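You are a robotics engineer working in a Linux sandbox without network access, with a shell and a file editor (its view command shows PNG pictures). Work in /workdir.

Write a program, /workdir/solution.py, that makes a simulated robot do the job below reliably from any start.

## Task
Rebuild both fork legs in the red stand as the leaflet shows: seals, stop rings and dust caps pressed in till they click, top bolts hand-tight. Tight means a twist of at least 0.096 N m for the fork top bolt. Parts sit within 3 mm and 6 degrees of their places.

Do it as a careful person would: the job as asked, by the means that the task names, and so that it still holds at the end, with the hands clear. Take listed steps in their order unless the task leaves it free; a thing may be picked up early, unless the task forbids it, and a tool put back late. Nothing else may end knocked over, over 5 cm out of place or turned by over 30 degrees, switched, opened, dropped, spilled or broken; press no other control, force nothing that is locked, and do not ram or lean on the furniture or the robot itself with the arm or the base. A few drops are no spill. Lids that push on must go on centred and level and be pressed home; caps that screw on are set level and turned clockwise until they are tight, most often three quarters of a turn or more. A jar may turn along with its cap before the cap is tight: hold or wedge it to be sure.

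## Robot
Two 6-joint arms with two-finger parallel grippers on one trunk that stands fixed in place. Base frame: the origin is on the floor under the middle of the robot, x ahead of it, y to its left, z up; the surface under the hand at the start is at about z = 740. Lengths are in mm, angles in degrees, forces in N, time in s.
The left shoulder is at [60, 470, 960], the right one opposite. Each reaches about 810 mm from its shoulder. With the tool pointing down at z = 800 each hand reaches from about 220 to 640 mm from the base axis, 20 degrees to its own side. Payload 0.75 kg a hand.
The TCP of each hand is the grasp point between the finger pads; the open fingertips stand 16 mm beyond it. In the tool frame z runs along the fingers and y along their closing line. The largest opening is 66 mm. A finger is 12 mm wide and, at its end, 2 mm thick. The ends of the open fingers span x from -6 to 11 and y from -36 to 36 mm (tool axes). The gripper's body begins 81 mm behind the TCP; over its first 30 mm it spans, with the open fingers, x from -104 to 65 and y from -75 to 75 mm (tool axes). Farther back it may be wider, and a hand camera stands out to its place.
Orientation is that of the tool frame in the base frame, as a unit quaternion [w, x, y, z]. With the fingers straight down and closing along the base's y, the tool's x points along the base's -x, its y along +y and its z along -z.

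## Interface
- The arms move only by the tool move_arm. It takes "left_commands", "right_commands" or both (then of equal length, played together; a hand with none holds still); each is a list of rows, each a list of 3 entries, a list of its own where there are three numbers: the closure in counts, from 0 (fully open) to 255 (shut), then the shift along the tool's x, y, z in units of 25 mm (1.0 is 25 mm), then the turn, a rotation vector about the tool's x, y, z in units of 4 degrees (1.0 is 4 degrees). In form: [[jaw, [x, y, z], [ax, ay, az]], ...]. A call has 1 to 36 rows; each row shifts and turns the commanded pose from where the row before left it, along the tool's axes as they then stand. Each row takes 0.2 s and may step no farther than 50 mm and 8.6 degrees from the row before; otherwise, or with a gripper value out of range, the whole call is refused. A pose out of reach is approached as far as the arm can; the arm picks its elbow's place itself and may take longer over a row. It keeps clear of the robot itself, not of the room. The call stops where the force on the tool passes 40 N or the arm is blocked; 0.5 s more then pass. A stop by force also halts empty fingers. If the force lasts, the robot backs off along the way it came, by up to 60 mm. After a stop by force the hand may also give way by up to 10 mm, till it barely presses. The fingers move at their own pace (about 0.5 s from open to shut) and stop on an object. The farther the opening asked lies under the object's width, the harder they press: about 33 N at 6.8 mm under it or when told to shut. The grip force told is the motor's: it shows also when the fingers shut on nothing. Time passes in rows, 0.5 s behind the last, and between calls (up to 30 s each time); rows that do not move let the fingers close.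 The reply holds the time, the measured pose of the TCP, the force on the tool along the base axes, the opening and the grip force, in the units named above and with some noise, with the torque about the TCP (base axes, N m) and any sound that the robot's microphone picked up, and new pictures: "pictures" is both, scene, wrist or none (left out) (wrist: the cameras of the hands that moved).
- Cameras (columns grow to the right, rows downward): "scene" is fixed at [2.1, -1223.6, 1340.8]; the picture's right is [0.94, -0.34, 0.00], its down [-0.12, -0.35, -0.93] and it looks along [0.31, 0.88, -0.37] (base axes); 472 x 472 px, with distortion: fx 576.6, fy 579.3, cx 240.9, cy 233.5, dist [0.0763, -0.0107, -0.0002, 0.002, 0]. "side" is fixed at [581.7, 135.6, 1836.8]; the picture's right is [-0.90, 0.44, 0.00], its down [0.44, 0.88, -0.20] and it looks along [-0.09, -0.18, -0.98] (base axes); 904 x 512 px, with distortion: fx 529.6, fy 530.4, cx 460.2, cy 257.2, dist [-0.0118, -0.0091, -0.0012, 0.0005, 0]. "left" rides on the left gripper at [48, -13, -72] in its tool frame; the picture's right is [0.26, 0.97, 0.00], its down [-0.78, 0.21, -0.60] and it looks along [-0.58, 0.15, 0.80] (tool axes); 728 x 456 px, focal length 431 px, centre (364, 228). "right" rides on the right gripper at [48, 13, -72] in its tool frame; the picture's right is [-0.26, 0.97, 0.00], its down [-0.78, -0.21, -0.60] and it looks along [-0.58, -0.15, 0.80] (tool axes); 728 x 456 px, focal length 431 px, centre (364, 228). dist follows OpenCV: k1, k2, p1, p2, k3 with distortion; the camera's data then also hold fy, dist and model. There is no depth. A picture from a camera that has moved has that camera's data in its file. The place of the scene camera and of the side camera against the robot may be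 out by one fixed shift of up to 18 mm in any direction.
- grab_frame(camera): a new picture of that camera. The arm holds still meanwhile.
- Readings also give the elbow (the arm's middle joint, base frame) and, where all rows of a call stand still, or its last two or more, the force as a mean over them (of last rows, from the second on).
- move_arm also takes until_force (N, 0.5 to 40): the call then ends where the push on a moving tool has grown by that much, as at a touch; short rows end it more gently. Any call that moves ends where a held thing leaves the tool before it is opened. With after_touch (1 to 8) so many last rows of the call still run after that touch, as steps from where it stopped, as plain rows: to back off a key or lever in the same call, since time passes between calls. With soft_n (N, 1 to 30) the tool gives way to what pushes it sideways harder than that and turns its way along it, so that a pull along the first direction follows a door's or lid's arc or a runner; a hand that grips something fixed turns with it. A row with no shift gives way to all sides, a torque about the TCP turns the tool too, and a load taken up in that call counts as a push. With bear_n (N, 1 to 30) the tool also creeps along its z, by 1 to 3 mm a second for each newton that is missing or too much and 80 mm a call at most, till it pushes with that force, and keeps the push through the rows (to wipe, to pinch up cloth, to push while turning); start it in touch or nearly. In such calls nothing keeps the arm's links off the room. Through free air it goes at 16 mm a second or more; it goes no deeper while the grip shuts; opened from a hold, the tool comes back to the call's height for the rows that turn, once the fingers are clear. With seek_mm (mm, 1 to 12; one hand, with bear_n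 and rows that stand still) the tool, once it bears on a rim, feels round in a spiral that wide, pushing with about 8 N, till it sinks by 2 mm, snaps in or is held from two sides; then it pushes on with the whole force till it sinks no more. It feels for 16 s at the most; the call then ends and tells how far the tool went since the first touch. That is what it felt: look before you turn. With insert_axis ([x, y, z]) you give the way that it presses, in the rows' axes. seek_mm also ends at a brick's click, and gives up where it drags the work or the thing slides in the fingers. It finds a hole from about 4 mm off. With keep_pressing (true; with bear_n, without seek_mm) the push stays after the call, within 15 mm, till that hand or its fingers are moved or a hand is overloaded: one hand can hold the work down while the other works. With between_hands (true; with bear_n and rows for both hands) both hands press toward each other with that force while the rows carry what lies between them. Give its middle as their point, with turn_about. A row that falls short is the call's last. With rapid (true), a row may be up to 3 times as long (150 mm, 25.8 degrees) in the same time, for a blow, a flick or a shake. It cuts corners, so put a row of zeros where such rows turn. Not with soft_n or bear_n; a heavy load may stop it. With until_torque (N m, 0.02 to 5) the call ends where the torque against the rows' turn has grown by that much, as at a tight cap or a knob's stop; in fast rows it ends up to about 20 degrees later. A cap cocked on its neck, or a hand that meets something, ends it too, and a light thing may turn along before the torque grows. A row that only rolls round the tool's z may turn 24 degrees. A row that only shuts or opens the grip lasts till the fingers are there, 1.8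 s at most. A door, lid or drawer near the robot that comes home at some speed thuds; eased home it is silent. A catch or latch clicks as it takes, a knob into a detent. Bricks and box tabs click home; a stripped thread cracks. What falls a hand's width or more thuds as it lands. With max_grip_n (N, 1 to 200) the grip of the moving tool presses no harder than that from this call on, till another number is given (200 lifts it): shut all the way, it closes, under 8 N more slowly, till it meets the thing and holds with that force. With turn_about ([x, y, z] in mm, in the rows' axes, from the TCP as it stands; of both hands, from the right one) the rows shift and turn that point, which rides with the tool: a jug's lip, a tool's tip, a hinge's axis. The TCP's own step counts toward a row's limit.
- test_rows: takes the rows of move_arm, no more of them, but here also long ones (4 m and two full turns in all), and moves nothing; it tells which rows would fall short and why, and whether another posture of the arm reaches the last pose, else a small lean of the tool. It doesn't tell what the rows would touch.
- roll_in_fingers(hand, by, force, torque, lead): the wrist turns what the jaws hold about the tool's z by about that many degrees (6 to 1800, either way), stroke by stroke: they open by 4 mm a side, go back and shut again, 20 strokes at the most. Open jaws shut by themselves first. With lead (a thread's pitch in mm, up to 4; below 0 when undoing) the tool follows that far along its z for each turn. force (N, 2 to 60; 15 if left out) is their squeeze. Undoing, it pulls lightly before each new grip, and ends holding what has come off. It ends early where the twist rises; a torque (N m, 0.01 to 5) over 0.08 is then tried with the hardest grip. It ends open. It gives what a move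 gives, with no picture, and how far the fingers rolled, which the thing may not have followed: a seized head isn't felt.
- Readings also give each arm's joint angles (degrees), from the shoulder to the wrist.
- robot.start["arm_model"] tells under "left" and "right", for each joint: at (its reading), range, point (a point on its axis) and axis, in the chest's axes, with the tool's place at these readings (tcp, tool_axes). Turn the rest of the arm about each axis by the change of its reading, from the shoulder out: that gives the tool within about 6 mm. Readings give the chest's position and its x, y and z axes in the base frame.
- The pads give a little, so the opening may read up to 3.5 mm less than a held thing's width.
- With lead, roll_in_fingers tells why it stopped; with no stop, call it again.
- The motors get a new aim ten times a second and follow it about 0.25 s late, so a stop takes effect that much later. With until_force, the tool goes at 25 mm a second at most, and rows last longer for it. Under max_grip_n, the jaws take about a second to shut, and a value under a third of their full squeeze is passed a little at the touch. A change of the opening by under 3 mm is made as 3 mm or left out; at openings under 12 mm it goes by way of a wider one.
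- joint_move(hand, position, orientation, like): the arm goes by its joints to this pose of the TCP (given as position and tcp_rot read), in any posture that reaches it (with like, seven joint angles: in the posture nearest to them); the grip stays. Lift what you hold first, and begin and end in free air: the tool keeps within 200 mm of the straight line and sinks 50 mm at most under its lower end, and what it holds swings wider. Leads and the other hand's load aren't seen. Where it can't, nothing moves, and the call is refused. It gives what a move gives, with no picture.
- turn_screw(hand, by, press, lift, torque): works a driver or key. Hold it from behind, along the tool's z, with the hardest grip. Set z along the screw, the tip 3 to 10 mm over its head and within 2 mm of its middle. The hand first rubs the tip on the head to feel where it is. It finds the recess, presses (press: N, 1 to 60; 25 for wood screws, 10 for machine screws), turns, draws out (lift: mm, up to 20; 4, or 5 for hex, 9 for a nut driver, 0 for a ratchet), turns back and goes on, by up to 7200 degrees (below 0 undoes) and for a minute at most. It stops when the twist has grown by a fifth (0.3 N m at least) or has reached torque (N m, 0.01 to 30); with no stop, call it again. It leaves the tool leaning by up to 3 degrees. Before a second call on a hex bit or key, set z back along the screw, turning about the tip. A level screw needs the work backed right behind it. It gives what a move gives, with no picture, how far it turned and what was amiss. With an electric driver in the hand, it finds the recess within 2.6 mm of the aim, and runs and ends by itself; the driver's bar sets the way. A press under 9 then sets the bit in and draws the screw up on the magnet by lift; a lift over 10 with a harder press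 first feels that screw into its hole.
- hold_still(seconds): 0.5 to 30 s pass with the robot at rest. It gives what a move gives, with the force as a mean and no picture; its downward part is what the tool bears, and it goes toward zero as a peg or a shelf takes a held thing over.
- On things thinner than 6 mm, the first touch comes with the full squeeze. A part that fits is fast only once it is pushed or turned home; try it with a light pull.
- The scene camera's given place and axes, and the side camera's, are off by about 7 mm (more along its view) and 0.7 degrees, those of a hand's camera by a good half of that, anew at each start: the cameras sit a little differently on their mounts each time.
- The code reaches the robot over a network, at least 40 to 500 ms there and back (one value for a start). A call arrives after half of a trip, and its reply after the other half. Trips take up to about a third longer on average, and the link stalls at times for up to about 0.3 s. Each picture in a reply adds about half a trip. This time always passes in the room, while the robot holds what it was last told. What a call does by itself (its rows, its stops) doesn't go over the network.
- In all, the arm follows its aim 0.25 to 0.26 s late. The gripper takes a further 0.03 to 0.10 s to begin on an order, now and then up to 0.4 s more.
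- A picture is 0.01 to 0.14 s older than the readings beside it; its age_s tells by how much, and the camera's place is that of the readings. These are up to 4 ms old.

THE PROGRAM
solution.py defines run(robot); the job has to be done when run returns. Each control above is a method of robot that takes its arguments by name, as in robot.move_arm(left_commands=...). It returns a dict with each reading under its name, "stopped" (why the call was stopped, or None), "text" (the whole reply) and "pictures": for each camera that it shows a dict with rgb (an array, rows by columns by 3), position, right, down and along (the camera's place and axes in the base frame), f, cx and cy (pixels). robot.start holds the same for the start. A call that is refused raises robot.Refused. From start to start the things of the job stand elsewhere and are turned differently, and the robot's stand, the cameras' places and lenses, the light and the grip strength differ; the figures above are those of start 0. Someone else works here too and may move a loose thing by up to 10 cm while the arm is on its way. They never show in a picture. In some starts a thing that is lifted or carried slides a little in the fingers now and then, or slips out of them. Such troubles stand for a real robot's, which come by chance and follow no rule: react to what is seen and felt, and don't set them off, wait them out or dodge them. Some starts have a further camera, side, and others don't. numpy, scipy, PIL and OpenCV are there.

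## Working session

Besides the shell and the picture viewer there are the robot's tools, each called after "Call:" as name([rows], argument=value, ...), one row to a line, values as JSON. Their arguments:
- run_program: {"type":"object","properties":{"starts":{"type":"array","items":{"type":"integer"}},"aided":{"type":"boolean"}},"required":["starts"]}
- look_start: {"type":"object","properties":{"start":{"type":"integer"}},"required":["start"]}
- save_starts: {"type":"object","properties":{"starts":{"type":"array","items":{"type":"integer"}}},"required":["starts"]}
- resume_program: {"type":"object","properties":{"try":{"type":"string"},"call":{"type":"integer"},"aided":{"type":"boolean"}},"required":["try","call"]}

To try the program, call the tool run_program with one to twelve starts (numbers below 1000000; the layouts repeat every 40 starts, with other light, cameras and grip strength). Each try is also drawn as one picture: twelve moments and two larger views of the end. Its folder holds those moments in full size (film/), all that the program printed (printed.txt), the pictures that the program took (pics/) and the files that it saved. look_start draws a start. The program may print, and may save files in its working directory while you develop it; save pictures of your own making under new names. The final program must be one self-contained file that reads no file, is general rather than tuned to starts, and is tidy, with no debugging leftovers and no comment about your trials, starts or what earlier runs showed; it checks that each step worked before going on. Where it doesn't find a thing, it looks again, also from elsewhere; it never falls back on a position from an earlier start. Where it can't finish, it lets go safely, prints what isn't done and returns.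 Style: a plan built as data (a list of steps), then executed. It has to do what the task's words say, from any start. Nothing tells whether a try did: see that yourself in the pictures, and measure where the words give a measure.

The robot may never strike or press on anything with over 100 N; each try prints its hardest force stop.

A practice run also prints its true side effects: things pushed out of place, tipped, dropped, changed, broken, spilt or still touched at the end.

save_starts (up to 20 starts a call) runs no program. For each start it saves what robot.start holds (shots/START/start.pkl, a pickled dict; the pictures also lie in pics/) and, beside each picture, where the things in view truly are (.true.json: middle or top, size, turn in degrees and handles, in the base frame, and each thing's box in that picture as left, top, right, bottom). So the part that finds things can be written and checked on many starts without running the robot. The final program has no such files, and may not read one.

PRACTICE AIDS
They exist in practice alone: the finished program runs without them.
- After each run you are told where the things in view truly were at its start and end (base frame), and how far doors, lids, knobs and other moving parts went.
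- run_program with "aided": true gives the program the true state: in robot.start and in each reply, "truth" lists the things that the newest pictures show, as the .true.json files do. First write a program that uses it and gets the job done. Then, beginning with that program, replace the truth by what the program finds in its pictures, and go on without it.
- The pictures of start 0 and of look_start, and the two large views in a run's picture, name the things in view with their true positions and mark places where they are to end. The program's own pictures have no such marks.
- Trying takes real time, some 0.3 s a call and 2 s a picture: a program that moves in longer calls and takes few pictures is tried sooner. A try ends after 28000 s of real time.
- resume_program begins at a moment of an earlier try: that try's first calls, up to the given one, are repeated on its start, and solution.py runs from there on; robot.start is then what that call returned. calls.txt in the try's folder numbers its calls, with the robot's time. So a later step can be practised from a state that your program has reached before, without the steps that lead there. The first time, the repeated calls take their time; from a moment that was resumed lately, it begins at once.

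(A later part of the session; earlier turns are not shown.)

```bash
cd /workdir; cat src/75_fitting.py
```

```text
# ---------------------------------------------------------------------------------------------------- fitting parts

@dataclass(frozen=True)
class Seat:
    """Where a part goes: through which mouth, and how high its middle is then.

    It hovers over the mouth till it is centred to within so many mm. Its tip enters to a first depth, helped by pushes
    if need be, and is then led on to a last one. The fingers stay over the mouth by a margin.
    """
    mouth: str
    height: float
    within: float
    entry: float
    depth: float = 0.0
    margin: float = 1.0
    pushes: tuple = ()
    hover: float = 3.0


SEATS = {
    "washer": Seat("leg", 940.3, 0.8, 0, margin=0.3),
    "seal": Seat("leg", 948, 0.6, 5, margin=0),
    "ring": Seat("leg", 954, 0.8, 0, margin=0.3),
    "driver": Seat("leg", 983, 0.8, 5, pushes=(6, 11), hover=4.5),
    "tube": Seat("leg", 936, 0.8, 20, 150, 7, (4, 8)),
    "cap": Seat("tube top", 965, 0.5, 0),
    "damper": Seat("tube top", 856, 1.2, 12, 90, 1.5),
    "spring": Seat("tube top", 966, 0.8, 9, 60, 3, (2,)),
    "spacer": Seat("tube top", 1039, 0.6, 6, 12, 1.5, (2,)),
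    "bolt": Seat("tube top", 1072, 0.6, 5.5, pushes=(2, 4)),
}
OUT_IN_THE_OPEN = ("driver", "tube", "cap", "bolt")
# Under which part's top the driver's face is led before it presses, as a depth under the leg's mouth.
DRIVING_DEPTH = {"seal": 9.0, "ring": 7.5}
FIRM_PUSH = (8, 13, 18, 22, 25, 28, 31, 33, 35, 36, 37)
CAP_TOP = 973.5
TAMPED, TAMPING_GAP = ("washer", "seal", "ring"), 22


def mouth_of(hand, kind):
    return SHAPES[SEATS[kind].mouth], frame(LEG[hand])


def tilt_of(part):
    return angle_between(part.pose[:3, 2] * np.sign(part.pose[2, 2]), Z)


def over_mouth(part):
    """How far the highest point of a part stands over its mouth."""
    tilt = np.radians(tilt_of(part))
    return part.place[2] + part.shape.top * np.cos(tilt) + part.shape.radius * np.sin(tilt) - SHAPES[SEATS[part.kind].mouth].top


def sticks_out(part):
    """Whether a part at its mouth is caught there instead of being on the way to its seat."""
    if part.kind in ("driver", "tube", "bolt"):
        return part.kind == "driver" or part.place[2] > SEATS[part.kind].height + 4 or tilt_of(part) > 9
    return over_mouth(part) > {"washer": 0, "ring": 0, "seal": 2}.get(part.kind, 4)


class Fitter(Porter):
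    """Puts the parts into the legs. Each leg is built by the arm on its side while the other one looks on."""

    def __init__(self, robot):
        super().__init__(robot)
        self.cap_height, self.clicks_before, self.anchored = {}, {}, {}

    def tip(self, arm):
        return carry(arm.held.pose, Z * arm.held.shape.bottom)

    def over(self, arm, height, aside=np.zeros(3)):
        """The tool's pose with the held part upright and its tip so high over the mouth, or as low as the fingers allow."""
        seat, part = SEATS[arm.held.kind], arm.pose @ arm.held.pose
        mouth = SHAPES[seat.mouth]
        upright = frame(LEG[arm.hand] + aside + Z * (mouth.top + height - arm.held.shape.bottom),
                        turn_onto(part[:3, 2], Z) @ part[:3, :3])
        tool = upright @ inverse(arm.held.pose)
        fingers = carry(tool, finger_balls(arm.gap)[:, :3])
        above = fingers[norm((fingers - LEG[arm.hand])[:, :2]) < mouth.radius + 3, 2]
        return shifted(tool, Z * max(0.0, mouth.top + seat.margin - above.min(initial=np.inf)))

    def watch(self, arm, target):
        """Brings the other arm's camera to where it sees a target beside this arm. Gives the arms that can look."""
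        watcher, (centres, radii) = arm.other, arm.balls(arm.q, loaded=False)

        def blocked(_, cameras):
            line = target + np.linspace(0.3, 1, 8)[:, None, None] * (cameras[:, :3, 3] - target)
            room = self.room.distance(line, [(arm.hand, "leg"), (arm.hand, "tube")]).min(0)
            hand = (cdist(line.reshape(-1, 3), centres[0]) - radii).min(1).reshape(line.shape[:2]).min(0)
            return 0.4 * np.maximum(25 - room, 0) + 0.4 * np.maximum(25 - hand, 0)

        return [arm, watcher] if self.face(watcher, target, (145, 185, 240), 22, blocked, 18) else [arm]

    def gauge(self, arms, afresh=False):
        """Measures the held part against the mouth. Tells whether it was seen well.

        The mouth is found afresh only while the part is high over it and hides little. An onlooker that misses it is left out.
        """
        arm, mouth = arms[0], mouth_of(arms[0].hand, arms[0].held.kind)
        for looker in arms:
            looker.base = self.anchored.get(looker.hand, looker.base)
        views = self.look(*arms)
        if afresh:
            held = [(arm.held.shape, arm.pose @ arm.held.pose)]
            seen = [anchor(view, *mouth, held) or anchor(view, *mouth, held, 5.0) for view in views]
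            if not any(seen):
                return False
            if not seen[-1]:
                del arms[1:], views[1:]
            self.anchored = {looker.hand: looker.base for looker in arms}
        if not self.find_in_hand(arm, views, [mouth]):
            return False
        tool = views[0].tool
        pose = fit_together(views, mouth, arm.held.shape, tool @ arm.held.pose, IN_HAND_SPREAD / 2, tool @ PINCH, squeeze_of(arm))
        arm.held.pose = inverse(views[0].tool) @ pose
        return True

    def bring_over(self, arm):
        """Carries the held part over its mouth. Gives the arms that can look at it there."""
        kind, shape = arm.held.kind, arm.held.shape
        seat = SEATS[kind]
        top = SHAPES[seat.mouth].top
        poses = turned_about(frame(LEG[arm.hand] + Z * (top + 5 - shape.bottom)), np.arange(0, 360, 4)) @ inverse(arm.held.pose)
        sinking = min(5 + max(seat.entry, seat.depth), carry(poses[0], LOWEST_CORNER[180])[2] - top - seat.margin - 5)
        stages = [poses, shifted(poses, Z * 22), shifted(poses, -Z * max(sinking, 0))]
        cost = pose_costs(arm, stages, release_gap(kind), fingers=-1)
        if kind == "bolt":
            cost = cost + np.minimum(np.roll(cost, 9), 12)
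        if np.isinf(cost.min()):
            self.put_aside(arm)
            raise Trouble("the %s sits in the hand so that it cannot be put in" % kind)
        joints = [arm.joints_for(poses[cost.argmin()]) for poses in stages]
        self.park(arm.other)
        if not arm.travel_to_any([joints[1]]):
            raise Trouble("the %s hand cannot get over the leg" % arm.hand)
        self.anchored = {}
        arm.claims = joints + [arm.joints_for(drawn_back(stages[2][cost.argmin()], 45))]
        arms = self.watch(arm, LEG[arm.hand] + Z * (top + 5))
        arm.claims = []
        return arms

    def centre(self, arms, aside):
        """Measures and corrects till a dip of the shoulder alone would bring the held part into the middle of the mouth."""
        arm = arms[0]
        seat, lean = SEATS[arm.held.kind], np.clip(80 / arm.held.shape.length, 0.7, 2.0)
        for attempt in range(6):
            arm.settle(self.over(arm, 0, aside), self.tip(arm), 0.65 * seat.within, lean, 6, hover=(seat.hover, seat.hover + 6))
            if self.gauge(arms):
                goal = self.over(arm, 0, aside)
                miss = arm.miss(goal, self.tip(arm), after_dip=True)
                if (norm(miss[:2]) < seat.within * (1 + attempt / 4) and norm(miss[3:]) < 2 * lean
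                        and seat.hover - 2 < self.short_of(arm, goal) < seat.hover + 8):
                    return True
        return False

    def short_of(self, arm, goal):
        return arm.above(goal, self.tip(arm))

    def enter(self, arms, leeway):
        """Dips the centred part into the mouth, or down onto it. Tells whether it has got there."""
        arm, seat = arms[0], SEATS[arms[0].held.kind]
        goal = self.over(arm, -seat.entry)
        arm.dip(self.tip(arm), self.short_of(arm, self.over(arm, -min(seat.entry + 0.5, 7) if seat.entry else 0.3)))
        if seat.entry > 7:
            arm.glide(goal, 2.5, touching=True)
        for _ in range(0 if seat.entry > 7 else 1 if seat.entry else 2):
            if self.short_of(arm, goal) > 0.8:
                arm.dip(self.tip(arm), min((2 if seat.entry else 1) * self.short_of(arm, goal), 4))
        for force in seat.pushes:
            if self.short_of(arm, goal) > 2:
                arm.push(self.tip(arm), [force])
        seen = self.gauge(arms)
        tip = carry(arm.pose, self.tip(arm)) - LEG[arm.hand] - Z * SHAPES[seat.mouth].top
        upright = angle_between((arm.pose @ arm.held.pose)[:3, 2], Z) < 7
        if not seat.entry:
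            return norm(tip[:2]) < 2 * seat.within + leeway + 0.5 * (not seen) and upright
        return norm(tip[:2]) < 3 and -tip[2] > 0.55 * seat.entry and upright

    def lower(self, arm):
        """Leads the part that has entered farther down, as long as it follows."""
        depth = SEATS[arm.held.kind].depth
        for stage in np.linspace(0, depth, 1 + int(np.ceil(depth / 40)))[1:]:
            goal = self.over(arm, -stage)
            if arm.glide(goal, 2.0 if depth < 20 else 5.0, touching=True) or self.short_of(arm, goal) > 10:
                return

    def lead_in(self, arm):
        """Leads the held part into its mouth as far as the fingers can follow, or else puts it aside. Tells which."""
        kind, arms = arm.held.kind, self.bring_over(arm)
        seat = SEATS[kind]
        for attempt in range(3 if kind == "driver" else 5):
            if not (self.gauge(arms, afresh=True) or self.gauge(arms, afresh=True)):
                arm.shunned.append(arm.q)
                break
            arm.glide(self.over(arm, seat.hover + 4), 5)
            self.gauge(arms)
            aside = (attempt > 2) * 0.7 * about(2, 180 * attempt) @ unit(arm.pose[:3, 2] * [1, 1, 0])
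            if self.centre(arms, aside) and self.enter(arms, 0.2 * attempt):
                self.lower(arm)
                return True
            self.lift_out(arm, 22)
        self.put_aside(arm)
        return False

    def lift_out(self, arm, height):
        """Raises the held part till its tip is so high over the mouth."""
        top = SHAPES[SEATS[arm.held.kind].mouth].top
        arm.glide(shifted(arm.pose, Z * max(top + height - carry(arm.pose, self.tip(arm))[2], 2)), 5, touching=True)

    def put_in(self, hand, kind):
        arm = self.arms[hand]
        self.clicks_before.setdefault((hand, kind), arm.clicks)
        if (hand, kind) in self.fitted:
            return
        self.fetch(arm, kind, LEG[hand] + Z * (SHAPES[SEATS[kind].mouth].top + 5 - SHAPES[kind].bottom))
        if not self.lead_in(arm):
            raise Trouble("the %s does not go into its mouth" % kind)
        if kind == "bolt":
            self.start_thread(arm)
        arm.lost = self.let_go(arm)
        self.trace(arm)
        if (hand, kind) not in self.fitted:
            raise Trouble("the %s has not gone into its place" % kind)

    # -- checking

    def trace(self, arm):
        """Finds out what has become of a part that has left the hand. If it left at its mouth and lies nowhere, it is inside."""
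        part = arm.lost
        self.room.parts = [other for other in self.room.parts if other.kind != part.kind or norm(other.place - part.place) > 15]
        at_mouth = norm((part.place - LEG[arm.hand])[:2]) < 30 and part.place[2] > RIM - 30
        if not (at_mouth and self.inspect(arm, part)):
            missing = self.missing(part.kind)
            self.search(part.kind, part.place)
            if at_mouth and part.kind not in OUT_IN_THE_OPEN and self.missing(part.kind) == missing:
                self.fitted.add((arm.hand, part.kind))
        arm.lost = None

    def doubt(self, hand, kind, why):
        """Takes a part for lost at its seat, so that it is looked for again."""
        self.fitted.discard((hand, kind))
        self.arms[hand].lost = Part(kind, frame(LEG[hand] + Z * max(SEATS[kind].height, SHAPES[SEATS[kind].mouth].top)))
        raise Trouble(why)

    def inspect(self, arm, part, tamped=False):
        """Looks for a part at its mouth. Tells whether it has been found, be it in its place or caught on the way."""
        hand, kind, leg = arm.hand, part.kind, LEG[arm.hand]
        mouth = mouth_of(hand, "cap" if kind == "tube" else kind)
        if kind == "tube":
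            self.room.columns[hand, "tube"] = (leg, 13, TUBE_TOP)
        self.room.parts.append(part)
        views = self.views_of(arm, leg + Z * mouth[0].top, 35 if kind in OUT_IN_THE_OPEN else 60)
        self.room.parts.remove(part)
        seen = [anchor(view, *mouth) for view in views]
        if kind == "tube":
            if any(seen):
                self.fitted.add((hand, kind))
                return True
            del self.room.columns[hand, "tube"]
        found, sureness = self.find_on_mouth(views, part, mouth)
        if sureness > SURE and sticks_out(found):
            if kind in TAMPED and not tamped and self.tamp(arm, found):
                return self.inspect(arm, found, tamped=True)
            if kind != "seal" or norm(found.place - leg - Z * (RIM - 6)) > 10:
                self.room.parts.append(found)
                return True
        if kind == "cap":
            return self.find_cap(arm, views)
        if kind in ("damper", "spring"):
            placed = carry(part.pose, Z * part.shape.bottom)[2] < TUBE_TOP - 8
        elif sureness > SURE:
            placed = norm((found.place - leg)[:2]) < 4
        else:
            pose = frame(leg + Z * SEATS[kind].height)
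            found, sureness = refit(views[:1], kind, pose, [mouth], 1.0, 2.0)
            placed = kind not in ("driver", "tube") and sureness > 0.3 and norm(found.place - pose[:3, 3]) < 5
        if placed:
            self.fitted.add((hand, kind))
            if kind == "bolt":
                self.room.columns[hand, "tube"] = (leg, 13, TUBE_TOP + 19)
        return placed

    def views_of(self, arm, target, dip):
        """Fresh views of a target: from the arm's own best vantage, and from the other arm if that looks on."""
        self.face(arm, target, (135, 175, 230), dip, room=18)
        return self.look(*[arm, arm.other][:1 + (np.abs(arm.other.q - PARKED).max() > 8)])

    @staticmethod
    def find_on_mouth(views, part, mouth):
        """The best fit of a part on a mouth, near where it left the hand, and its sureness."""
        tilts = [(0, 0)] + [(tilt, way) for tilt in (15, 30) for way in range(0, 360, 45) if part.shape.length < 70]
        upright = turn_onto(part.pose[:3, 2], Z) @ part.pose[:3, :3] if part.shape.length < 70 else part.pose[:3, :3]
        guesses = [frame(part.place - Z * sunk, about(2, way) @ about(1, tilt) @ about(2, -way) @ upright)
                   for sunk in (0, 4, 8) for tilt, way in tilts]
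        alike = np.array([likeness(views, part.kind, guess, [mouth]) for guess in guesses])
        fits = [refit(views, part.kind, guesses[k], [mouth], 2.5, 8.0, (20, 8, 4, 2)) for k in np.argsort(-alike)[:3]]
        return max(fits, key=lambda fit: fit[1])

    def find_cap(self, arm, views):
        """Looks how far the dust cap has slid down the tube. Tells whether it is on the tube at all."""
        leg = LEG[arm.hand]
        view = self.views_of(arm, leg + Z * (CAP_TOP + 12), 25)[0]
        bodies = [LEGS[HANDS.index(arm.hand)], (SHAPES["tube"], frame(leg + Z * SEATS["tube"].height))]
        anchor(view, *bodies[0], [(SHAPES["cap"], frame(leg + Z * SEATS["cap"].height)), bodies[1]])
        guesses = [frame(leg + Z * height) for height in np.arange(SEATS["cap"].height, TUBE_TOP, 4)]
        alike = [likeness(views + [view], "cap", guess, bodies) for guess in guesses]
        cap, sureness = refit(views + [view], "cap", guesses[np.argmax(alike)], bodies, 1.0, 3.0)
        if sureness > SEEN:
            self.fitted.add((arm.hand, "cap"))
            self.cap_height[arm.hand] = cap.place[2]
            self.room.columns[arm.hand, "cap"] = (leg, 20, cap.place[2] + cap.shape.top)
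        return sureness > SEEN

    # -- pressing

    def clicked(self, hand, kind):
        return self.arms[hand].clicks > self.clicks_before[hand, kind]

    def tamp(self, arm, part):
        """Levels a part that is caught on the leg's mouth under the lower edges of both fingers. Tells whether they reach it."""
        way = grasp(70, 180, 0, 22)
        poses = turned_about(frame(LEG[arm.hand] + Z * RIM), np.arange(0, 360, 5)) @ way
        cost = pose_costs(arm, [shifted(poses, Z * 3), shifted(poses, Z * 45)], TAMPING_GAP, fingers=-2)
        goal, point = poses[cost.argmin()], inverse(way)[:3, 3]
        high = over_mouth(part) + 3
        self.park(arm.other)
        arm.jaw = jaw_for(TAMPING_GAP)
        self.room.parts.append(part)
        there = np.isfinite(cost.min()) and arm.travel_to_any([arm.joints_for(shifted(goal, Z * (high + 22)))])
        self.room.parts.remove(part)
        if not there:
            return False
        anchor(self.look(arm)[0], *mouth_of(arm.hand, part.kind), [(part.shape, part.pose)])
        arm.glide(shifted(goal, Z * (high + 4)), 5)
        arm.settle(goal, point, 0.6, 2.0, 6, hover=(high, high + 8))
        self.bear_down(arm, shifted(goal, -Z), point, 4.0, 5.0)
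        arm.glide(shifted(goal, Z * (high + 22)), 5, touching=True)
        return True

    @staticmethod
    def bear_down(arm, goal, point, step, lag):
        """Dips a point of the tool toward a goal step by step, till it is there or stays behind by more than a lag."""
        wanted = arm.above(goal, point)
        while arm.above(goal, point) > 0.5 and arm.above(goal, point) - wanted < lag:
            wanted = min(wanted, arm.above(goal, point)) - step
            if arm.dip(point, arm.above(goal, point) - wanted):
                return

    def drive_home(self, hand, kind):
        """Presses the part in the leg's mouth home with the driver."""
        arm = self.arms[hand]
        if not self.clicked(hand, kind):
            self.fetch(arm, "driver", LEG[hand] + Z * (RIM + 35))
            if self.lead_in(arm):
                arm.glide(self.over(arm, -DRIVING_DEPTH[kind]), 1.5, touching=True)
                if not self.clicked(hand, kind):
                    arm.push(self.tip(arm), FIRM_PUSH)
                self.lift_out(arm, 28)
        elif not arm.held and self.driver_home is not None:
            self.fetch(arm, "driver", self.driver_home[:3, 3])
        if arm.held:
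            self.put_aside(arm)
        if not self.clicked(hand, kind):
            self.doubt(hand, kind, "the %s does not click" % kind)

    def press_cap(self, hand, kind):
        """Presses the dust cap home with the fingertips on both sides of the tube."""
        if self.clicked(hand, kind):
            return
        arm, ways = self.arms[hand], list(itertools.product(range(42, 70, 4), (0, 180)))
        raised = max(0.0, self.cap_height[hand] - SEATS[kind].height)
        grasps = np.array([grasp(tilt, roll, 0, 0) for tilt, roll in ways])
        goals = turned_about(frame(LEG[hand] + Z * CAP_TOP), np.arange(0, 360, 6))[None] @ grasps[:, None]
        highs = shifted(goals, Z * (raised + 8))
        before = shifted(self.before(highs), Z * 8)
        cost = pose_costs(arm, [shifted(goals, Z * 8), highs, before], 46, [(hand, "cap")],
                          given=np.array([[((tilt - 55) / 10) ** 2 + 3 * (roll == 0)] for tilt, roll in ways]))
        best = np.unravel_index(cost.argmin(), cost.shape)
        goal, corner = goals[best], LOWEST_CORNER[ways[best[0]][1]]
        self.park(arm.other)
        arm.jaw = jaw_for(46)
        if np.isinf(cost.min()) or not arm.travel_to_any([arm.joints_for(before[best])]):
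            raise Trouble("the %s hand cannot reach the dust cap" % hand)
        for _ in range(2):
            anchor(self.look(arm)[0], SHAPES["capped leg" if raised < 3 else "leg"], frame(LEG[hand]))
            arm.glide(highs[best])
        arm.set_gap(29.5, 2)
        for height in np.arange(raised - 4, 7, -10):
            if arm.glide(shifted(goal, Z * height), 3, touching=True) or arm.above(goal, corner) > height + 8:
                break
        else:
            arm.settle(goal, corner, 0.7, 1.5, 6, hover=(3, 10))
            arm.dip(corner, arm.above(goal, corner) + 2)
            if not self.clicked(hand, kind):
                arm.push(corner, FIRM_PUSH[:7])
        arm.glide(shifted(arm.pose, Z * 10), 4, touching=True)
        arm.set_gap(46, 2)
        arm.glide(self.before(arm.pose), 10, touching=True)
        if not self.clicked(hand, kind):
            self.doubt(hand, kind, "the dust cap does not click")
        if self.find_cap(arm, []) and self.cap_height[hand] > SEATS[kind].height + 4:
            self.clicks_before[hand, kind] = arm.clicks
            raise Trouble("the dust cap is not home")

    @staticmethod
    def before(poses):
        return shifted(poses, -50 * unit(poses[..., :3, 2] * [1, 1, 0]))
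```

```bash
cd /workdir; cat src/78_screwing.py src/80_plan.py; cat exp/devlog.py; cat tools/ed.py tools/st.sh tools/build.py
```

```text
# ---------------------------------------------------------------------------------------------------- screwing

BOLT_SEATED = 1067.5
HAND_TIGHT = 0.15
HEADINGS = np.arange(-180, 180, 3)
# The lengths of a stroke to choose from, each with its cost.
STROKES = ((114, 0), (60, 3), (48, 12), (30, 25))


def heading_of(pose):
    return np.degrees(np.arctan2(pose[1, 2], pose[0, 2]))


class Mechanic(Fitter):
    """Screws the top bolt in by strokes of the whole arm round the bolt, while the other hand holds the tube."""

    def swing(self, arm, poses):
        """Turns the gripped bolt through the poses. Tells whether the twist has stopped it."""
        stopped = arm.follow(arm.joints_for(poses), touching=True, until_torque=HAND_TIGHT)
        if stopped and "torque" not in stopped:
            raise Trouble("the %s arm was %s" % (arm.hand, stopped))
        return bool(stopped)

    def start_thread(self, arm):
        """Gives the bolt its first turn before the fingers leave it, so that the thread takes it level."""
        bolt = self.over(arm, -7.5) @ arm.held.pose
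        poses = turned_about(bolt, -np.arange(0, 61, 5)) @ inverse(arm.held.pose)
        q = arm.joints_for(poses)
        free = np.isfinite(pose_costs(arm, [shifted(poses, Z * 8)], arm.gap, fingers=-3)) & (arm.apart(q, arm.other.q) > 12)
        count = np.argmin(np.r_[free & (np.abs(np.diff(q, axis=0, prepend=q[:1])).max(1) < 25), False])
        if count > 1:
            self.swing(arm, poses[:count])

    def holds_on_tube(self, helper, ahead):
        """The helper's best poses on the other arm's tube, each with its cost."""
        ways = list(itertools.product(range(54, 103, 6), (0, 180), (992, 1004, 1016, 1028)))
        grasps = np.array([grasp(tilt, roll, height, ahead) for tilt, roll, height in ways])
        holds = (turned_about(frame(LEG[helper.other.hand]), HEADINGS[::1 + (ahead > 5)])[None] @ grasps[:, None])
        given = np.array([[max(tilt - 90, 0) / 6 + max(height - 1016, 0) / 6] for tilt, _, height in ways])
        costs = pose_costs(helper, [holds, self.before(holds)], 46, fingers=0, given=given).ravel()
        return [(costs[k], holds.reshape(-1, 4, 4)[k]) for k in np.argsort(costs)[:min(40, np.isfinite(costs).sum())]]

    def plan_strokes(self, arm):
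        """The helper's pose on the tube, and the grasp and the range of headings for the strokes."""
        helper, leg = arm.other, LEG[arm.hand]
        ways = list(itertools.product(range(55, 80, 6), (0, 180)))
        grasps = np.array([grasp(tilt, roll, 3, 1) for tilt, roll in ways])
        poses = turned_about(frame(leg + Z * 1070), HEADINGS)[None] @ grasps[:, None]
        q = arm.joints_for(poses)
        costs = pose_costs(arm, [poses, shifted(poses, Z * 28)], 32, [(arm.hand, "tube")],
                           given=np.array([[(tilt - 55) / 8 + 3 * (roll == 180)] for tilt, roll in ways]))
        usable, best = np.isfinite(costs) & (np.abs(np.gradient(q, axis=1)).max(-1) < 12), (np.inf,)
        for ahead in (7, 3, 0) * int(usable.any()):
            for hold_cost, hold in self.holds_on_tube(helper, ahead):
                free = usable.copy()
                free[usable] = arm.apart(q[usable], helper.joints_for(hold)) > 12
                for span, cost in STROKES:
                    worst = maximum_filter1d(np.where(free, costs, np.inf), span // 3 + 1, mode="constant", cval=np.inf)
                    way, middle = np.unravel_index(worst.argmin(), worst.shape)
                    best = min(best, (hold_cost + worst.min() + cost, hold, grasps[way], HEADINGS[middle] + span / 2,
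                                      HEADINGS[middle] - span / 2), key=lambda plan: plan[0])
            if np.isfinite(best[0]):
                return best[1:]
        raise Trouble("the hands find no way to hold the tube and turn the bolt")

    def hold_tube(self, helper, hold):
        self.unanchor(helper)
        helper.jaw = jaw_for(46)
        helper.travel(helper.joints_for(self.before(hold)))
        anchor(self.look(helper)[0], SHAPES["capped leg"], frame(LEG[helper.other.hand]))
        helper.glide(hold)
        helper.settle(hold, PINCH[:3, 3], 0.8, 2.0, 5, height=2.0)
        helper.set_gap(0, 2, max_grip_n=200)
        if abs(helper.gap - 25.3) > 3:
            raise Trouble("the %s hand has not got hold of the tube" % helper.hand)

    def measure_bolt(self, arm, bolt):
        """The bolt's pose on the tube, from a fresh look."""
        views, mouth = self.look(arm), mouth_of(arm.hand, "bolt")
        anchor(views[0], *mouth, [(SHAPES["bolt"], bolt)])
        fits = [fit_body(views, SHAPES["bolt"], start, [0.5, 0.5, 1.2, 0.3, 0.3, 14], others=[mouth])
                for start in turned_about(bolt, (0, 30))]
        pose, share, _ = max(fits, key=lambda fit: fit[1])
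        if share < 0.35:
            self.doubt(arm.hand, "bolt", "the bolt is not seen on the tube")
        pose = fit_together(views, mouth, SHAPES["bolt"], pose, [0.3, 0.3, 0.7, 0.2, 0.2, 4], frame(pose[:3, 3]))
        return frame(LEG[arm.hand] + Z * pose[2, 3], about(2, np.degrees(np.arctan2(pose[1, 0], pose[0, 0]))))

    def screw_tight(self, hand, kind):
        arm, helper = self.arms[hand], self.arms[hand].other
        hold, way, high, low = self.plan_strokes(arm)
        flats = 60 * max(1, round((high - low) / 60))
        lead, pinch = min(flats - (high - low), 12), carry(inverse(way), Z * 7)

        def around(headings, height):
            return turned_about(frame(LEG[hand] + Z * height), headings) @ way

        self.park(arm)
        self.hold_tube(helper, hold)
        bolt = frame(LEG[hand] + Z * SEATS[kind].height)
        arm.jaw = jaw_for(33)
        arm.travel(arm.joints_for(around(high, bolt[2, 3] + 24)))
        bolt = self.measure_bolt(arm, bolt)
        arm.glide(around(high, bolt[2, 3] + 1), 5)
        stops, past_seat, turned = 0, 0.0, 0.0
        while stops < 2 and past_seat < 720:
            if turned > 3400:
                raise Trouble("the bolt does not go down")
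            bolt = self.measure_bolt(arm, bolt)
            height, seated = bolt[2, 3], bolt[2, 3] < BOLT_SEATED + 0.7
            start = min(high, high + lead - (high + lead + 8 - np.degrees(np.arctan2(bolt[1, 0], bolt[0, 0]))) % 60 + 8)
            start = max(start, low + 12)
            arm.glide(around(start, height + 0.5))
            arm.settle(around(start, height + 0.3), pinch, 0.9, 2.5, 3)
            arm.set_gap(0, 2, max_grip_n=200)
            if not 16.5 < arm.gap < 23.5:
                raise Trouble("the fingers have missed the bolt's head")
            tight = self.swing(arm, around(np.linspace(start, low, int((start - low) / (3 if seated else 7)) + 2)[1:], height - 1))
            end = heading_of(arm.pose)
            stops, turned = (stops + tight) * seated, turned + max(start - end, 30)
            past_seat += (start - end) * (height < BOLT_SEATED + 0.2)
            bolt = frame(LEG[hand] + Z * height, about(2, end))
            arm.set_gap(33, 1)
            arm.follow(arm.joints_for(around(np.linspace(end, high, int(abs(high - end) / 7) + 3)[1:], height + 1)))
        arm.glide(shifted(arm.pose, Z * 28), 7)
        self.park(arm)
        helper.set_gap(46, 2)
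        helper.glide(self.before(helper.pose), 10, touching=True)
# ---------------------------------------------------------------------------------------------------- the plan

@dataclass(frozen=True)
class Step:
    leg: str
    kind: str
    actions: tuple
    words: str


LEAFLET = (
    ("washer", (Mechanic.put_in,), "washer into the mouth"),
    ("seal", (Mechanic.put_in, Mechanic.drive_home), "oil seal pressed till it clicks"),
    ("ring", (Mechanic.put_in, Mechanic.drive_home), "stop ring pressed till it clicks"),
    ("tube", (Mechanic.put_in,), "tube in, gold end down"),
    ("cap", (Mechanic.put_in, Mechanic.press_cap), "dust cap over the tube and pressed home"),
    ("damper", (Mechanic.put_in,), "damper into the tube, head up"),
    ("spring", (Mechanic.put_in,), "spring into the tube"),
    ("spacer", (Mechanic.put_in,), "spacer onto the spring"),
    ("bolt", (Mechanic.put_in, Mechanic.screw_tight), "top bolt hand-tight"),
)
TRIES, TRY_WITH_NEW_SURVEY = 9, 4


def make_plan(mechanic):
    """Both legs in the leaflet's order, first the one that lies farther from the arm that helps with it."""
    legs = sorted(HANDS, key=lambda hand: -norm((LEG[hand] - mechanic.arms[hand].other.base)[:2]))
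    return [Step(leg, kind, actions, "%s leg, %s" % (leg, words)) for leg in legs for kind, actions, words in LEAFLET]


def recover(mechanic):
    """Brings both hands into free air after a trouble, and finds what has been lost."""
    for arm in mechanic.arms.values():
        arm.claims = []
        if arm.held and norm((carry(arm.pose, mechanic.tip(arm)) - LEG[arm.hand])[:2]) < 15:
            mechanic.lift_out(arm, 25)
        elif arm.held and arm.clearance(arm.q)[0] < TRAVEL_ROOM:
            arm.glide(shifted(arm.pose, Z * 30), 6, touching=True)
        elif arm.clearance(arm.q)[0] < TRAVEL_ROOM:
            arm.set_gap(min(FULL_GAP, max(arm.gap + 10, 34)), 2)
            arm.clear_off()
    for arm in mechanic.arms.values():
        if arm.lost:
            mechanic.trace(arm)


def attempt(mechanic, words, actions, *arguments):
    """Carries some actions out, and tries again after a trouble. Tells whether they are done."""
    for count in range(TRIES):
        try:
            if count:
                recover(mechanic)
            if count == TRY_WITH_NEW_SURVEY and arguments:
                empty_hands(mechanic)
                mechanic.take_stock()
            for action in actions:
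                action(mechanic, *arguments)
            return True
        except Trouble as trouble:
            print("%s: %s" % (words, trouble))
    return False


def empty_hands(mechanic):
    recover(mechanic)
    for arm in mechanic.arms.values():
        if arm.held:
            mechanic.put_aside(arm)


def park_arms(mechanic):
    for arm in mechanic.arms.values():
        mechanic.park(arm)


def run(robot):
    mechanic = Mechanic(robot)
    ready = attempt(mechanic, "finding the parts", (Mechanic.take_stock,))
    undone = []
    for step in make_plan(mechanic):
        if not ready or any(other.leg == step.leg for other in undone):
            undone.append(step)
        elif not attempt(mechanic, step.words, step.actions, step.leg, step.kind):
            undone.append(step)
            attempt(mechanic, "letting go", (empty_hands,))
    attempt(mechanic, "taking the hands away", (park_arms,))
    for step in undone:
        print("not done:", step.words)


# ---- dev wrapper: logging, checkpoints, resume
import pickle,time,os,functools,traceback,copy,io
np.set_printoptions(precision=2,suppress=True,linewidth=200)
LOG=open('log.txt','w'); STATE=dict(n=0,t=0,views=0,depth=0,truth=None); RECORD=open('record.pkl','wb'); T0=time.time()
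def log(*a): print('%4d %6.0f'%(STATE['n'],STATE['t']),'  '*STATE['depth'],*a,file=LOG,flush=True)
class Spy:
    def __init__(s,robot): s.robot=robot; s.start=robot.start; s.Refused=robot.Refused
    def move_arm(s,**kw):
        r=s.robot.move_arm(**kw); STATE['n']+=1; STATE['t']=r['time_s']
        if r.get('truth'): STATE['truth']=r['truth']['things'] if isinstance(r['truth'],dict) else r['truth']
        extra=[l for l in r['text'].split('\n') if not l.startswith(('left_','right_','time_s','chest','left joints','right joints','truth','stops so far'))]
        STATE['last']={k:v for k,v in r.items() if 'torque' in k}
        if extra: log('!!',' | '.join(extra)[:200])
        if STATE['t']>CAP: log('TIME CAP'); raise Finished
        return r
def brief(x):
    if isinstance(x,Arm): return x.hand
    if isinstance(x,View): return 'v%d'%x.id
    if isinstance(x,Part): return '%s@%s'%(x.kind,brief(x.pose))
    if isinstance(x,Shape): return next((k for k,v in SHAPES.items() if v is x),'shape')
    if isinstance(x,Pick): return 'cost %.1f gap %.0f'%(x.cost,x.gap)+('' if x.grasp is None else ' tilt %.0f roll %d'%(angle_between(x.grasp[:3,2],-Z),180*(x.grasp[2,0]>0)))
    if isinstance(x,np.ndarray):
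        if x.shape==(4,4): return '%s^%s'%(x[:3,3].round(1).tolist(),(x[:3,2]*57.3).round(1).tolist())
        return str(x.round(1).tolist()) if x.size<7 else '..'
    if isinstance(x,(float,np.floating)): return '%.2f'%x
    if isinstance(x,(list,tuple)): return '('+' '.join(brief(y) for y in x)+')' if len(x)<5 else '..'
    return str(x)[:24]
def truth_of(kind,place):
    T=[(np.array(t['centre'])-STATE.get('kit',0),t) for t in STATE['truth'] or [] if kind in t['name'].split()]
    if not T: return ''
    c,t=min(T,key=lambda t:norm(t[0]-place)); return 'TRUE %s tilt %s yaw %s'%(c.tolist(),t['tilt'],t['yaw']) if norm(c-place)<40 else 'TRUE far'
def arm_state(a):
    s='| q %s gap %.1f/%.1f F %s'%(a.q.round().astype(int).tolist(),a.gap,a.grip_force,np.round(a.force).astype(int).tolist())
    if a.held: p=a.pose@a.held.pose; s+=' held %s'%brief(p)
    return s
def wrap(owner,name,args=slice(1,None),enter=False,after=None):
    f=owner[name] if isinstance(owner,dict) else getattr(owner,name)
    @functools.wraps(f)
    def g(*a,**k):
        if STATE.get('quiet'): return f(*a,**k)
        head=name+' '+' '.join(brief(x) for x in a[args]); n=STATE['n']
        if enter: log('>',head)
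        STATE['depth']+=enter
        try: r=f(*a,**k)
        finally: STATE['depth']-=enter
        if not enter or r is not None or after: log('<' if enter else '',name if enter else head,'->',brief(r),after(a,r,n) if after else '')
        return r
    owner.__setitem__(name,g) if isinstance(owner,dict) else setattr(owner,name,g)
_init=View.__init__
def init(s,arm,p):
    _init(s,arm,p); s.id=STATE['views']; STATE['views']+=1
    pickle.dump(dict(id=s.id,n=STATE['n'],hand=arm.hand,q=s.q,gap=s.gap,other_q=s.other_q,other_gap=s.other_gap,camera=s.camera,mount=getattr(arm,'mount'),other_tool=arm.other.pose,
        held=arm.held and (arm.held.kind,arm.held.pose.copy()),truth=STATE['truth'],kit=STATE.get('kit'),png=cv2.imencode('.webp',s.rgb,[cv2.IMWRITE_WEBP_QUALITY,97])[1]),RECORD); RECORD.flush()
View.__init__=init
G=globals()
wrap(Arm,'travel',slice(0,1),after=lambda a,r,n:arm_state(a[0])+' miss %s'%(a[0].q-a[1]).round(1).tolist())
wrap(Arm,'glide',slice(0,1),after=lambda a,r,n:'miss %s '%brief(a[0].pose[:3,3]-a[1][:3,3])+arm_state(a[0]))
wrap(Arm,'settle',slice(0,1),after=lambda a,r,n:'%d calls, miss %s'%(STATE['n']-n,brief(a[0].miss(a[1],a[2],a[0].above(a[1],a[2])>2)[:3]))+' above %.1f'%a[0].above(a[1],a[2]))
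wrap(Arm,'set_gap',slice(0,2),after=lambda a,r,n:'gap %.1f force %.1f'%(a[0].gap,a[0].grip_force))
wrap(Arm,'dip',slice(2,3),after=lambda a,r,n:'point %s '%brief(carry(a[0].pose,a[1]))+arm_state(a[0]))
_follow=Arm.follow; NUDGES=open('nudges.pkl','wb')
def follow(s,path,touching=False,**k):
    d=dict(n=STATE['n'],hand=s.hand,q0=s.q.copy(),goal=path[-1].copy(),prev=(path[-2] if len(path)>1 else s.q).copy(),rows=len(path),sag=s.sag.copy(),slack=s.slack.copy(),heading=s.heading.copy(),aim0=np.copy(s.aim),touching=touching,held=s.held and s.held.kind)
    try: return _follow(s,path,touching,**k)
    finally: d.update(q1=s.q.copy(),force=s.force); pickle.dump(d,NUDGES); NUDGES.flush()
Arm.follow=follow
_push=Arm.push
def push(s,point,forces):
    play=s.play; seen=[]
    def spy(*a,**k):
        r=play(*a,**k); seen.append('%s z%.1f'%(np.round(s.force).astype(int).tolist(),carry(s.pose,point)[2])); return r
    s.play=spy
    try: _push(s,point,forces)
    finally: del s.play; log('push',*seen)
Arm.push=push
_fit=fit_body
def fit_body(views,shape,pose,*a,**k):
    r=_fit(views,shape,pose,*a,**k)
    if not STATE.get('quiet'): log('   fit',brief(views),brief(shape),'moved',brief(r[0][:3,3]-pose[:3,3]),'turn %.1f'%norm(turn_vector(r[0][:3,:3]@pose[:3,:3].T)),'share %.2f'%r[1],r[2])
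    return r
wrap(G,'refit',slice(0,2),after=lambda a,r,n:truth_of(a[1],r[0].place))
wrap(G,'plan_pick',slice(0,2))
_spot=spot
def spot(views,kind,*a):
    STATE['quiet']=True
    try: r=_spot(views,kind,*a)
    finally: STATE['quiet']=False
    log('spot',kind,len(views),[brief(x) for x in r if x[1]>.4]); return r
def held_truth(a,r,n):
    arm=a[1][0] if isinstance(a[1],list) else a[1]
    if not arm.held: return ''
    p=arm.pose@arm.held.pose; return 'held %s tip %s %s bases %s'%(brief(p),brief(carry(p,Z*arm.held.shape.bottom)),truth_of(arm.held.kind,p[:3,3]),' '.join(brief(x.base-SHOULDER[x.hand]-a[0].calibrations[x.hand].x[6:9]) for x in (arm,arm.other)))
wrap(Mechanic,'gauge',slice(1,2),True,held_truth); wrap(Mechanic,'find_in_hand',slice(1,2),False,held_truth)
for name in 'search take set_down relay bring_over centre enter lead_in inspect trace find_cap start_thread hold_tube tamp take_stock press_cap'.split(): wrap(Mechanic,name,slice(1,3),True)
for name in 'plan_strokes'.split(): wrap(Mechanic,name,slice(1,3))
wrap(Mechanic,'measure_bolt',slice(1,2),after=lambda a,r,n:'yaw %.0f '%np.degrees(np.arctan2(r[1,0],r[0,0]))+truth_of('bolt',r[:3,3]))
wrap(Mechanic,'swing',slice(1,2),after=lambda a,r,n:'heading %.0f gap %.1f tq %s helper gap %.1f'%(heading_of(a[1].pose),a[1].gap,STATE['last'][a[1].hand+'_torque'],a[1].other.gap))
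wrap(G,'recover',slice(0,0),True)
_print=print
def print(*a,**k):
    _print(*a,**k)
    if 'file' not in k: log('PRINT',*a)
class Saver(pickle.Pickler):
    def persistent_id(s,o):
        if isinstance(o,Spy): return 'robot'
        if isinstance(o,type) and o.__name__ in G and G[o.__name__] is o and o.__module__==Arm.__module__: return 'class '+o.__name__
        if isinstance(o,View): return 'none'
def checkpoint(m,index):
    Saver(open('state%d.pkl'%index,'wb')).dump((m,STATE)); log('CHECKPOINT',index,'call',STATE['n'],'real %.0f cpu %.0f'%(time.time()-T0,time.process_time()))
_attempt=attempt; _make_plan=make_plan; _Mechanic=Mechanic
class Finished(BaseException): pass
def attempt(m,words,actions,*step):
    if not step: return True if RESUME and 'finding' in words else _attempt(m,words,actions)
    index=STATE['plan'].index(step)
    if index<FIRST or step[1] in SKIP: return True
    checkpoint(m,index)
    if index>LAST: raise Finished
    log('STEP',index,*step); r=_attempt(m,words,actions,*step); log('DONE' if r else 'FAILED',index,*step); return r
def make_plan(m):
    plan=_make_plan(m); STATE['plan']=[(s.leg,s.kind) for s in plan]
    for h,c in m.calibrations.items(): log('calibration',h,c.x)
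    log('parts',*[brief(p) for p in m.room.parts if p.kind not in HOLDERS],{k:m.missing(k) for k in STOCK if m.missing(k)}); return plan
_run=run
def run(robot):
    spy=Spy(robot)
    if robot.start.get('truth'):
        T=robot.start['truth']; T=T['things'] if isinstance(T,dict) else T
        for t in T:
            if t['name']=='chrome fork tube' and t['centre'][2]<775 and not RESUME: STATE['kit']=np.array(t['centre'])-[564,225 if t['centre'][1]>0 else -225,768]
    if RESUME:
        class Loader(pickle.Unpickler):
            def persistent_load(s,i): return spy if i=='robot' else None if i=='none' else G[i[6:]]
        m,st=Loader(open('/workdir/runs/%s/state%d.pkl'%(RESUME,FIRST),'rb')).load(); STATE.update(st)
        for c in m.calibrations.values(): c.views=[]
        G['Mechanic']=lambda r:m
    try: _run(spy)
    except Finished: pass
    except BaseException: log(traceback.format_exc()); raise
    log('END real %.0f cpu %.0f'%(time.time()-T0,time.process_time()))
def sub(path,old,new):
    path=path if path.startswith('/') else '/workdir/'+path
    s=open(path).read(); assert s.count(old)==1,(path,s.count(old),old[:60]); open(path,'w').write(s.replace(old,new))
def between(path,first,last,new):
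    path=path if path.startswith('/') else '/workdir/'+path
    s=open(path).read(); a=s.index(first); b=len(s) if last is None else s.index(last,a+1); open(path,'w').write(s[:a]+new+s[b:])
#!/bin/bash
# st.sh run stepindex pattern : lines of one step that match
f=/workdir/runs/$1/log.txt
awk -v k=$2 '$3=="STEP"{on=($4==k)} on' $f | grep -E "$3" | grep -v -E '!! stops so far: [0-9]+, the hardest at [0-9]+ N$' | sed -e 's/, /,/g' -e 's/  */ /g' -e 's/stops so far[^|]*//' -e 's/; the commanded pose.*//' -e 's/\.0\b//g' -e 's/ bases.*//' -e 's/ yaw [-0-9.]*$//' -e 's/| q \[[^]]*\]//' -e 's/ -> None//' -e 's/,57\.[0-9]\]/]/g' | awk '{$2="";print}' | cut -c1-${W:-170}
import glob,sys,os
def source(upto='99'): return '\n\n'.join(open(f).read() for f in sorted(glob.glob('/workdir/src/*.py')) if f.split('/')[-1][:2]<=upto)
if __name__=='__main__':
    a=sys.argv[1:]
    if a and a[0]=='dev':   # dev [last] [run first]
        text=source()+'\nLAST=%s; RESUME=%r; FIRST=%s; SKIP=%r; CAP=%s\n'%(a[1] if len(a)>1 else 99,a[2] if len(a)>2 else None,a[3] if len(a)>3 else 0,os.environ.get('SKIP','').split(),os.environ.get('CAP',4500))+open('/workdir/exp/devlog.py').read()
    elif a: text=source('79')+'\n\n'+'\n\n'.join(open(f).read() for f in a)
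    else: text=source()
    compile(text,'solution','exec'); open('/workdir/solution.py','w').write(text)
```

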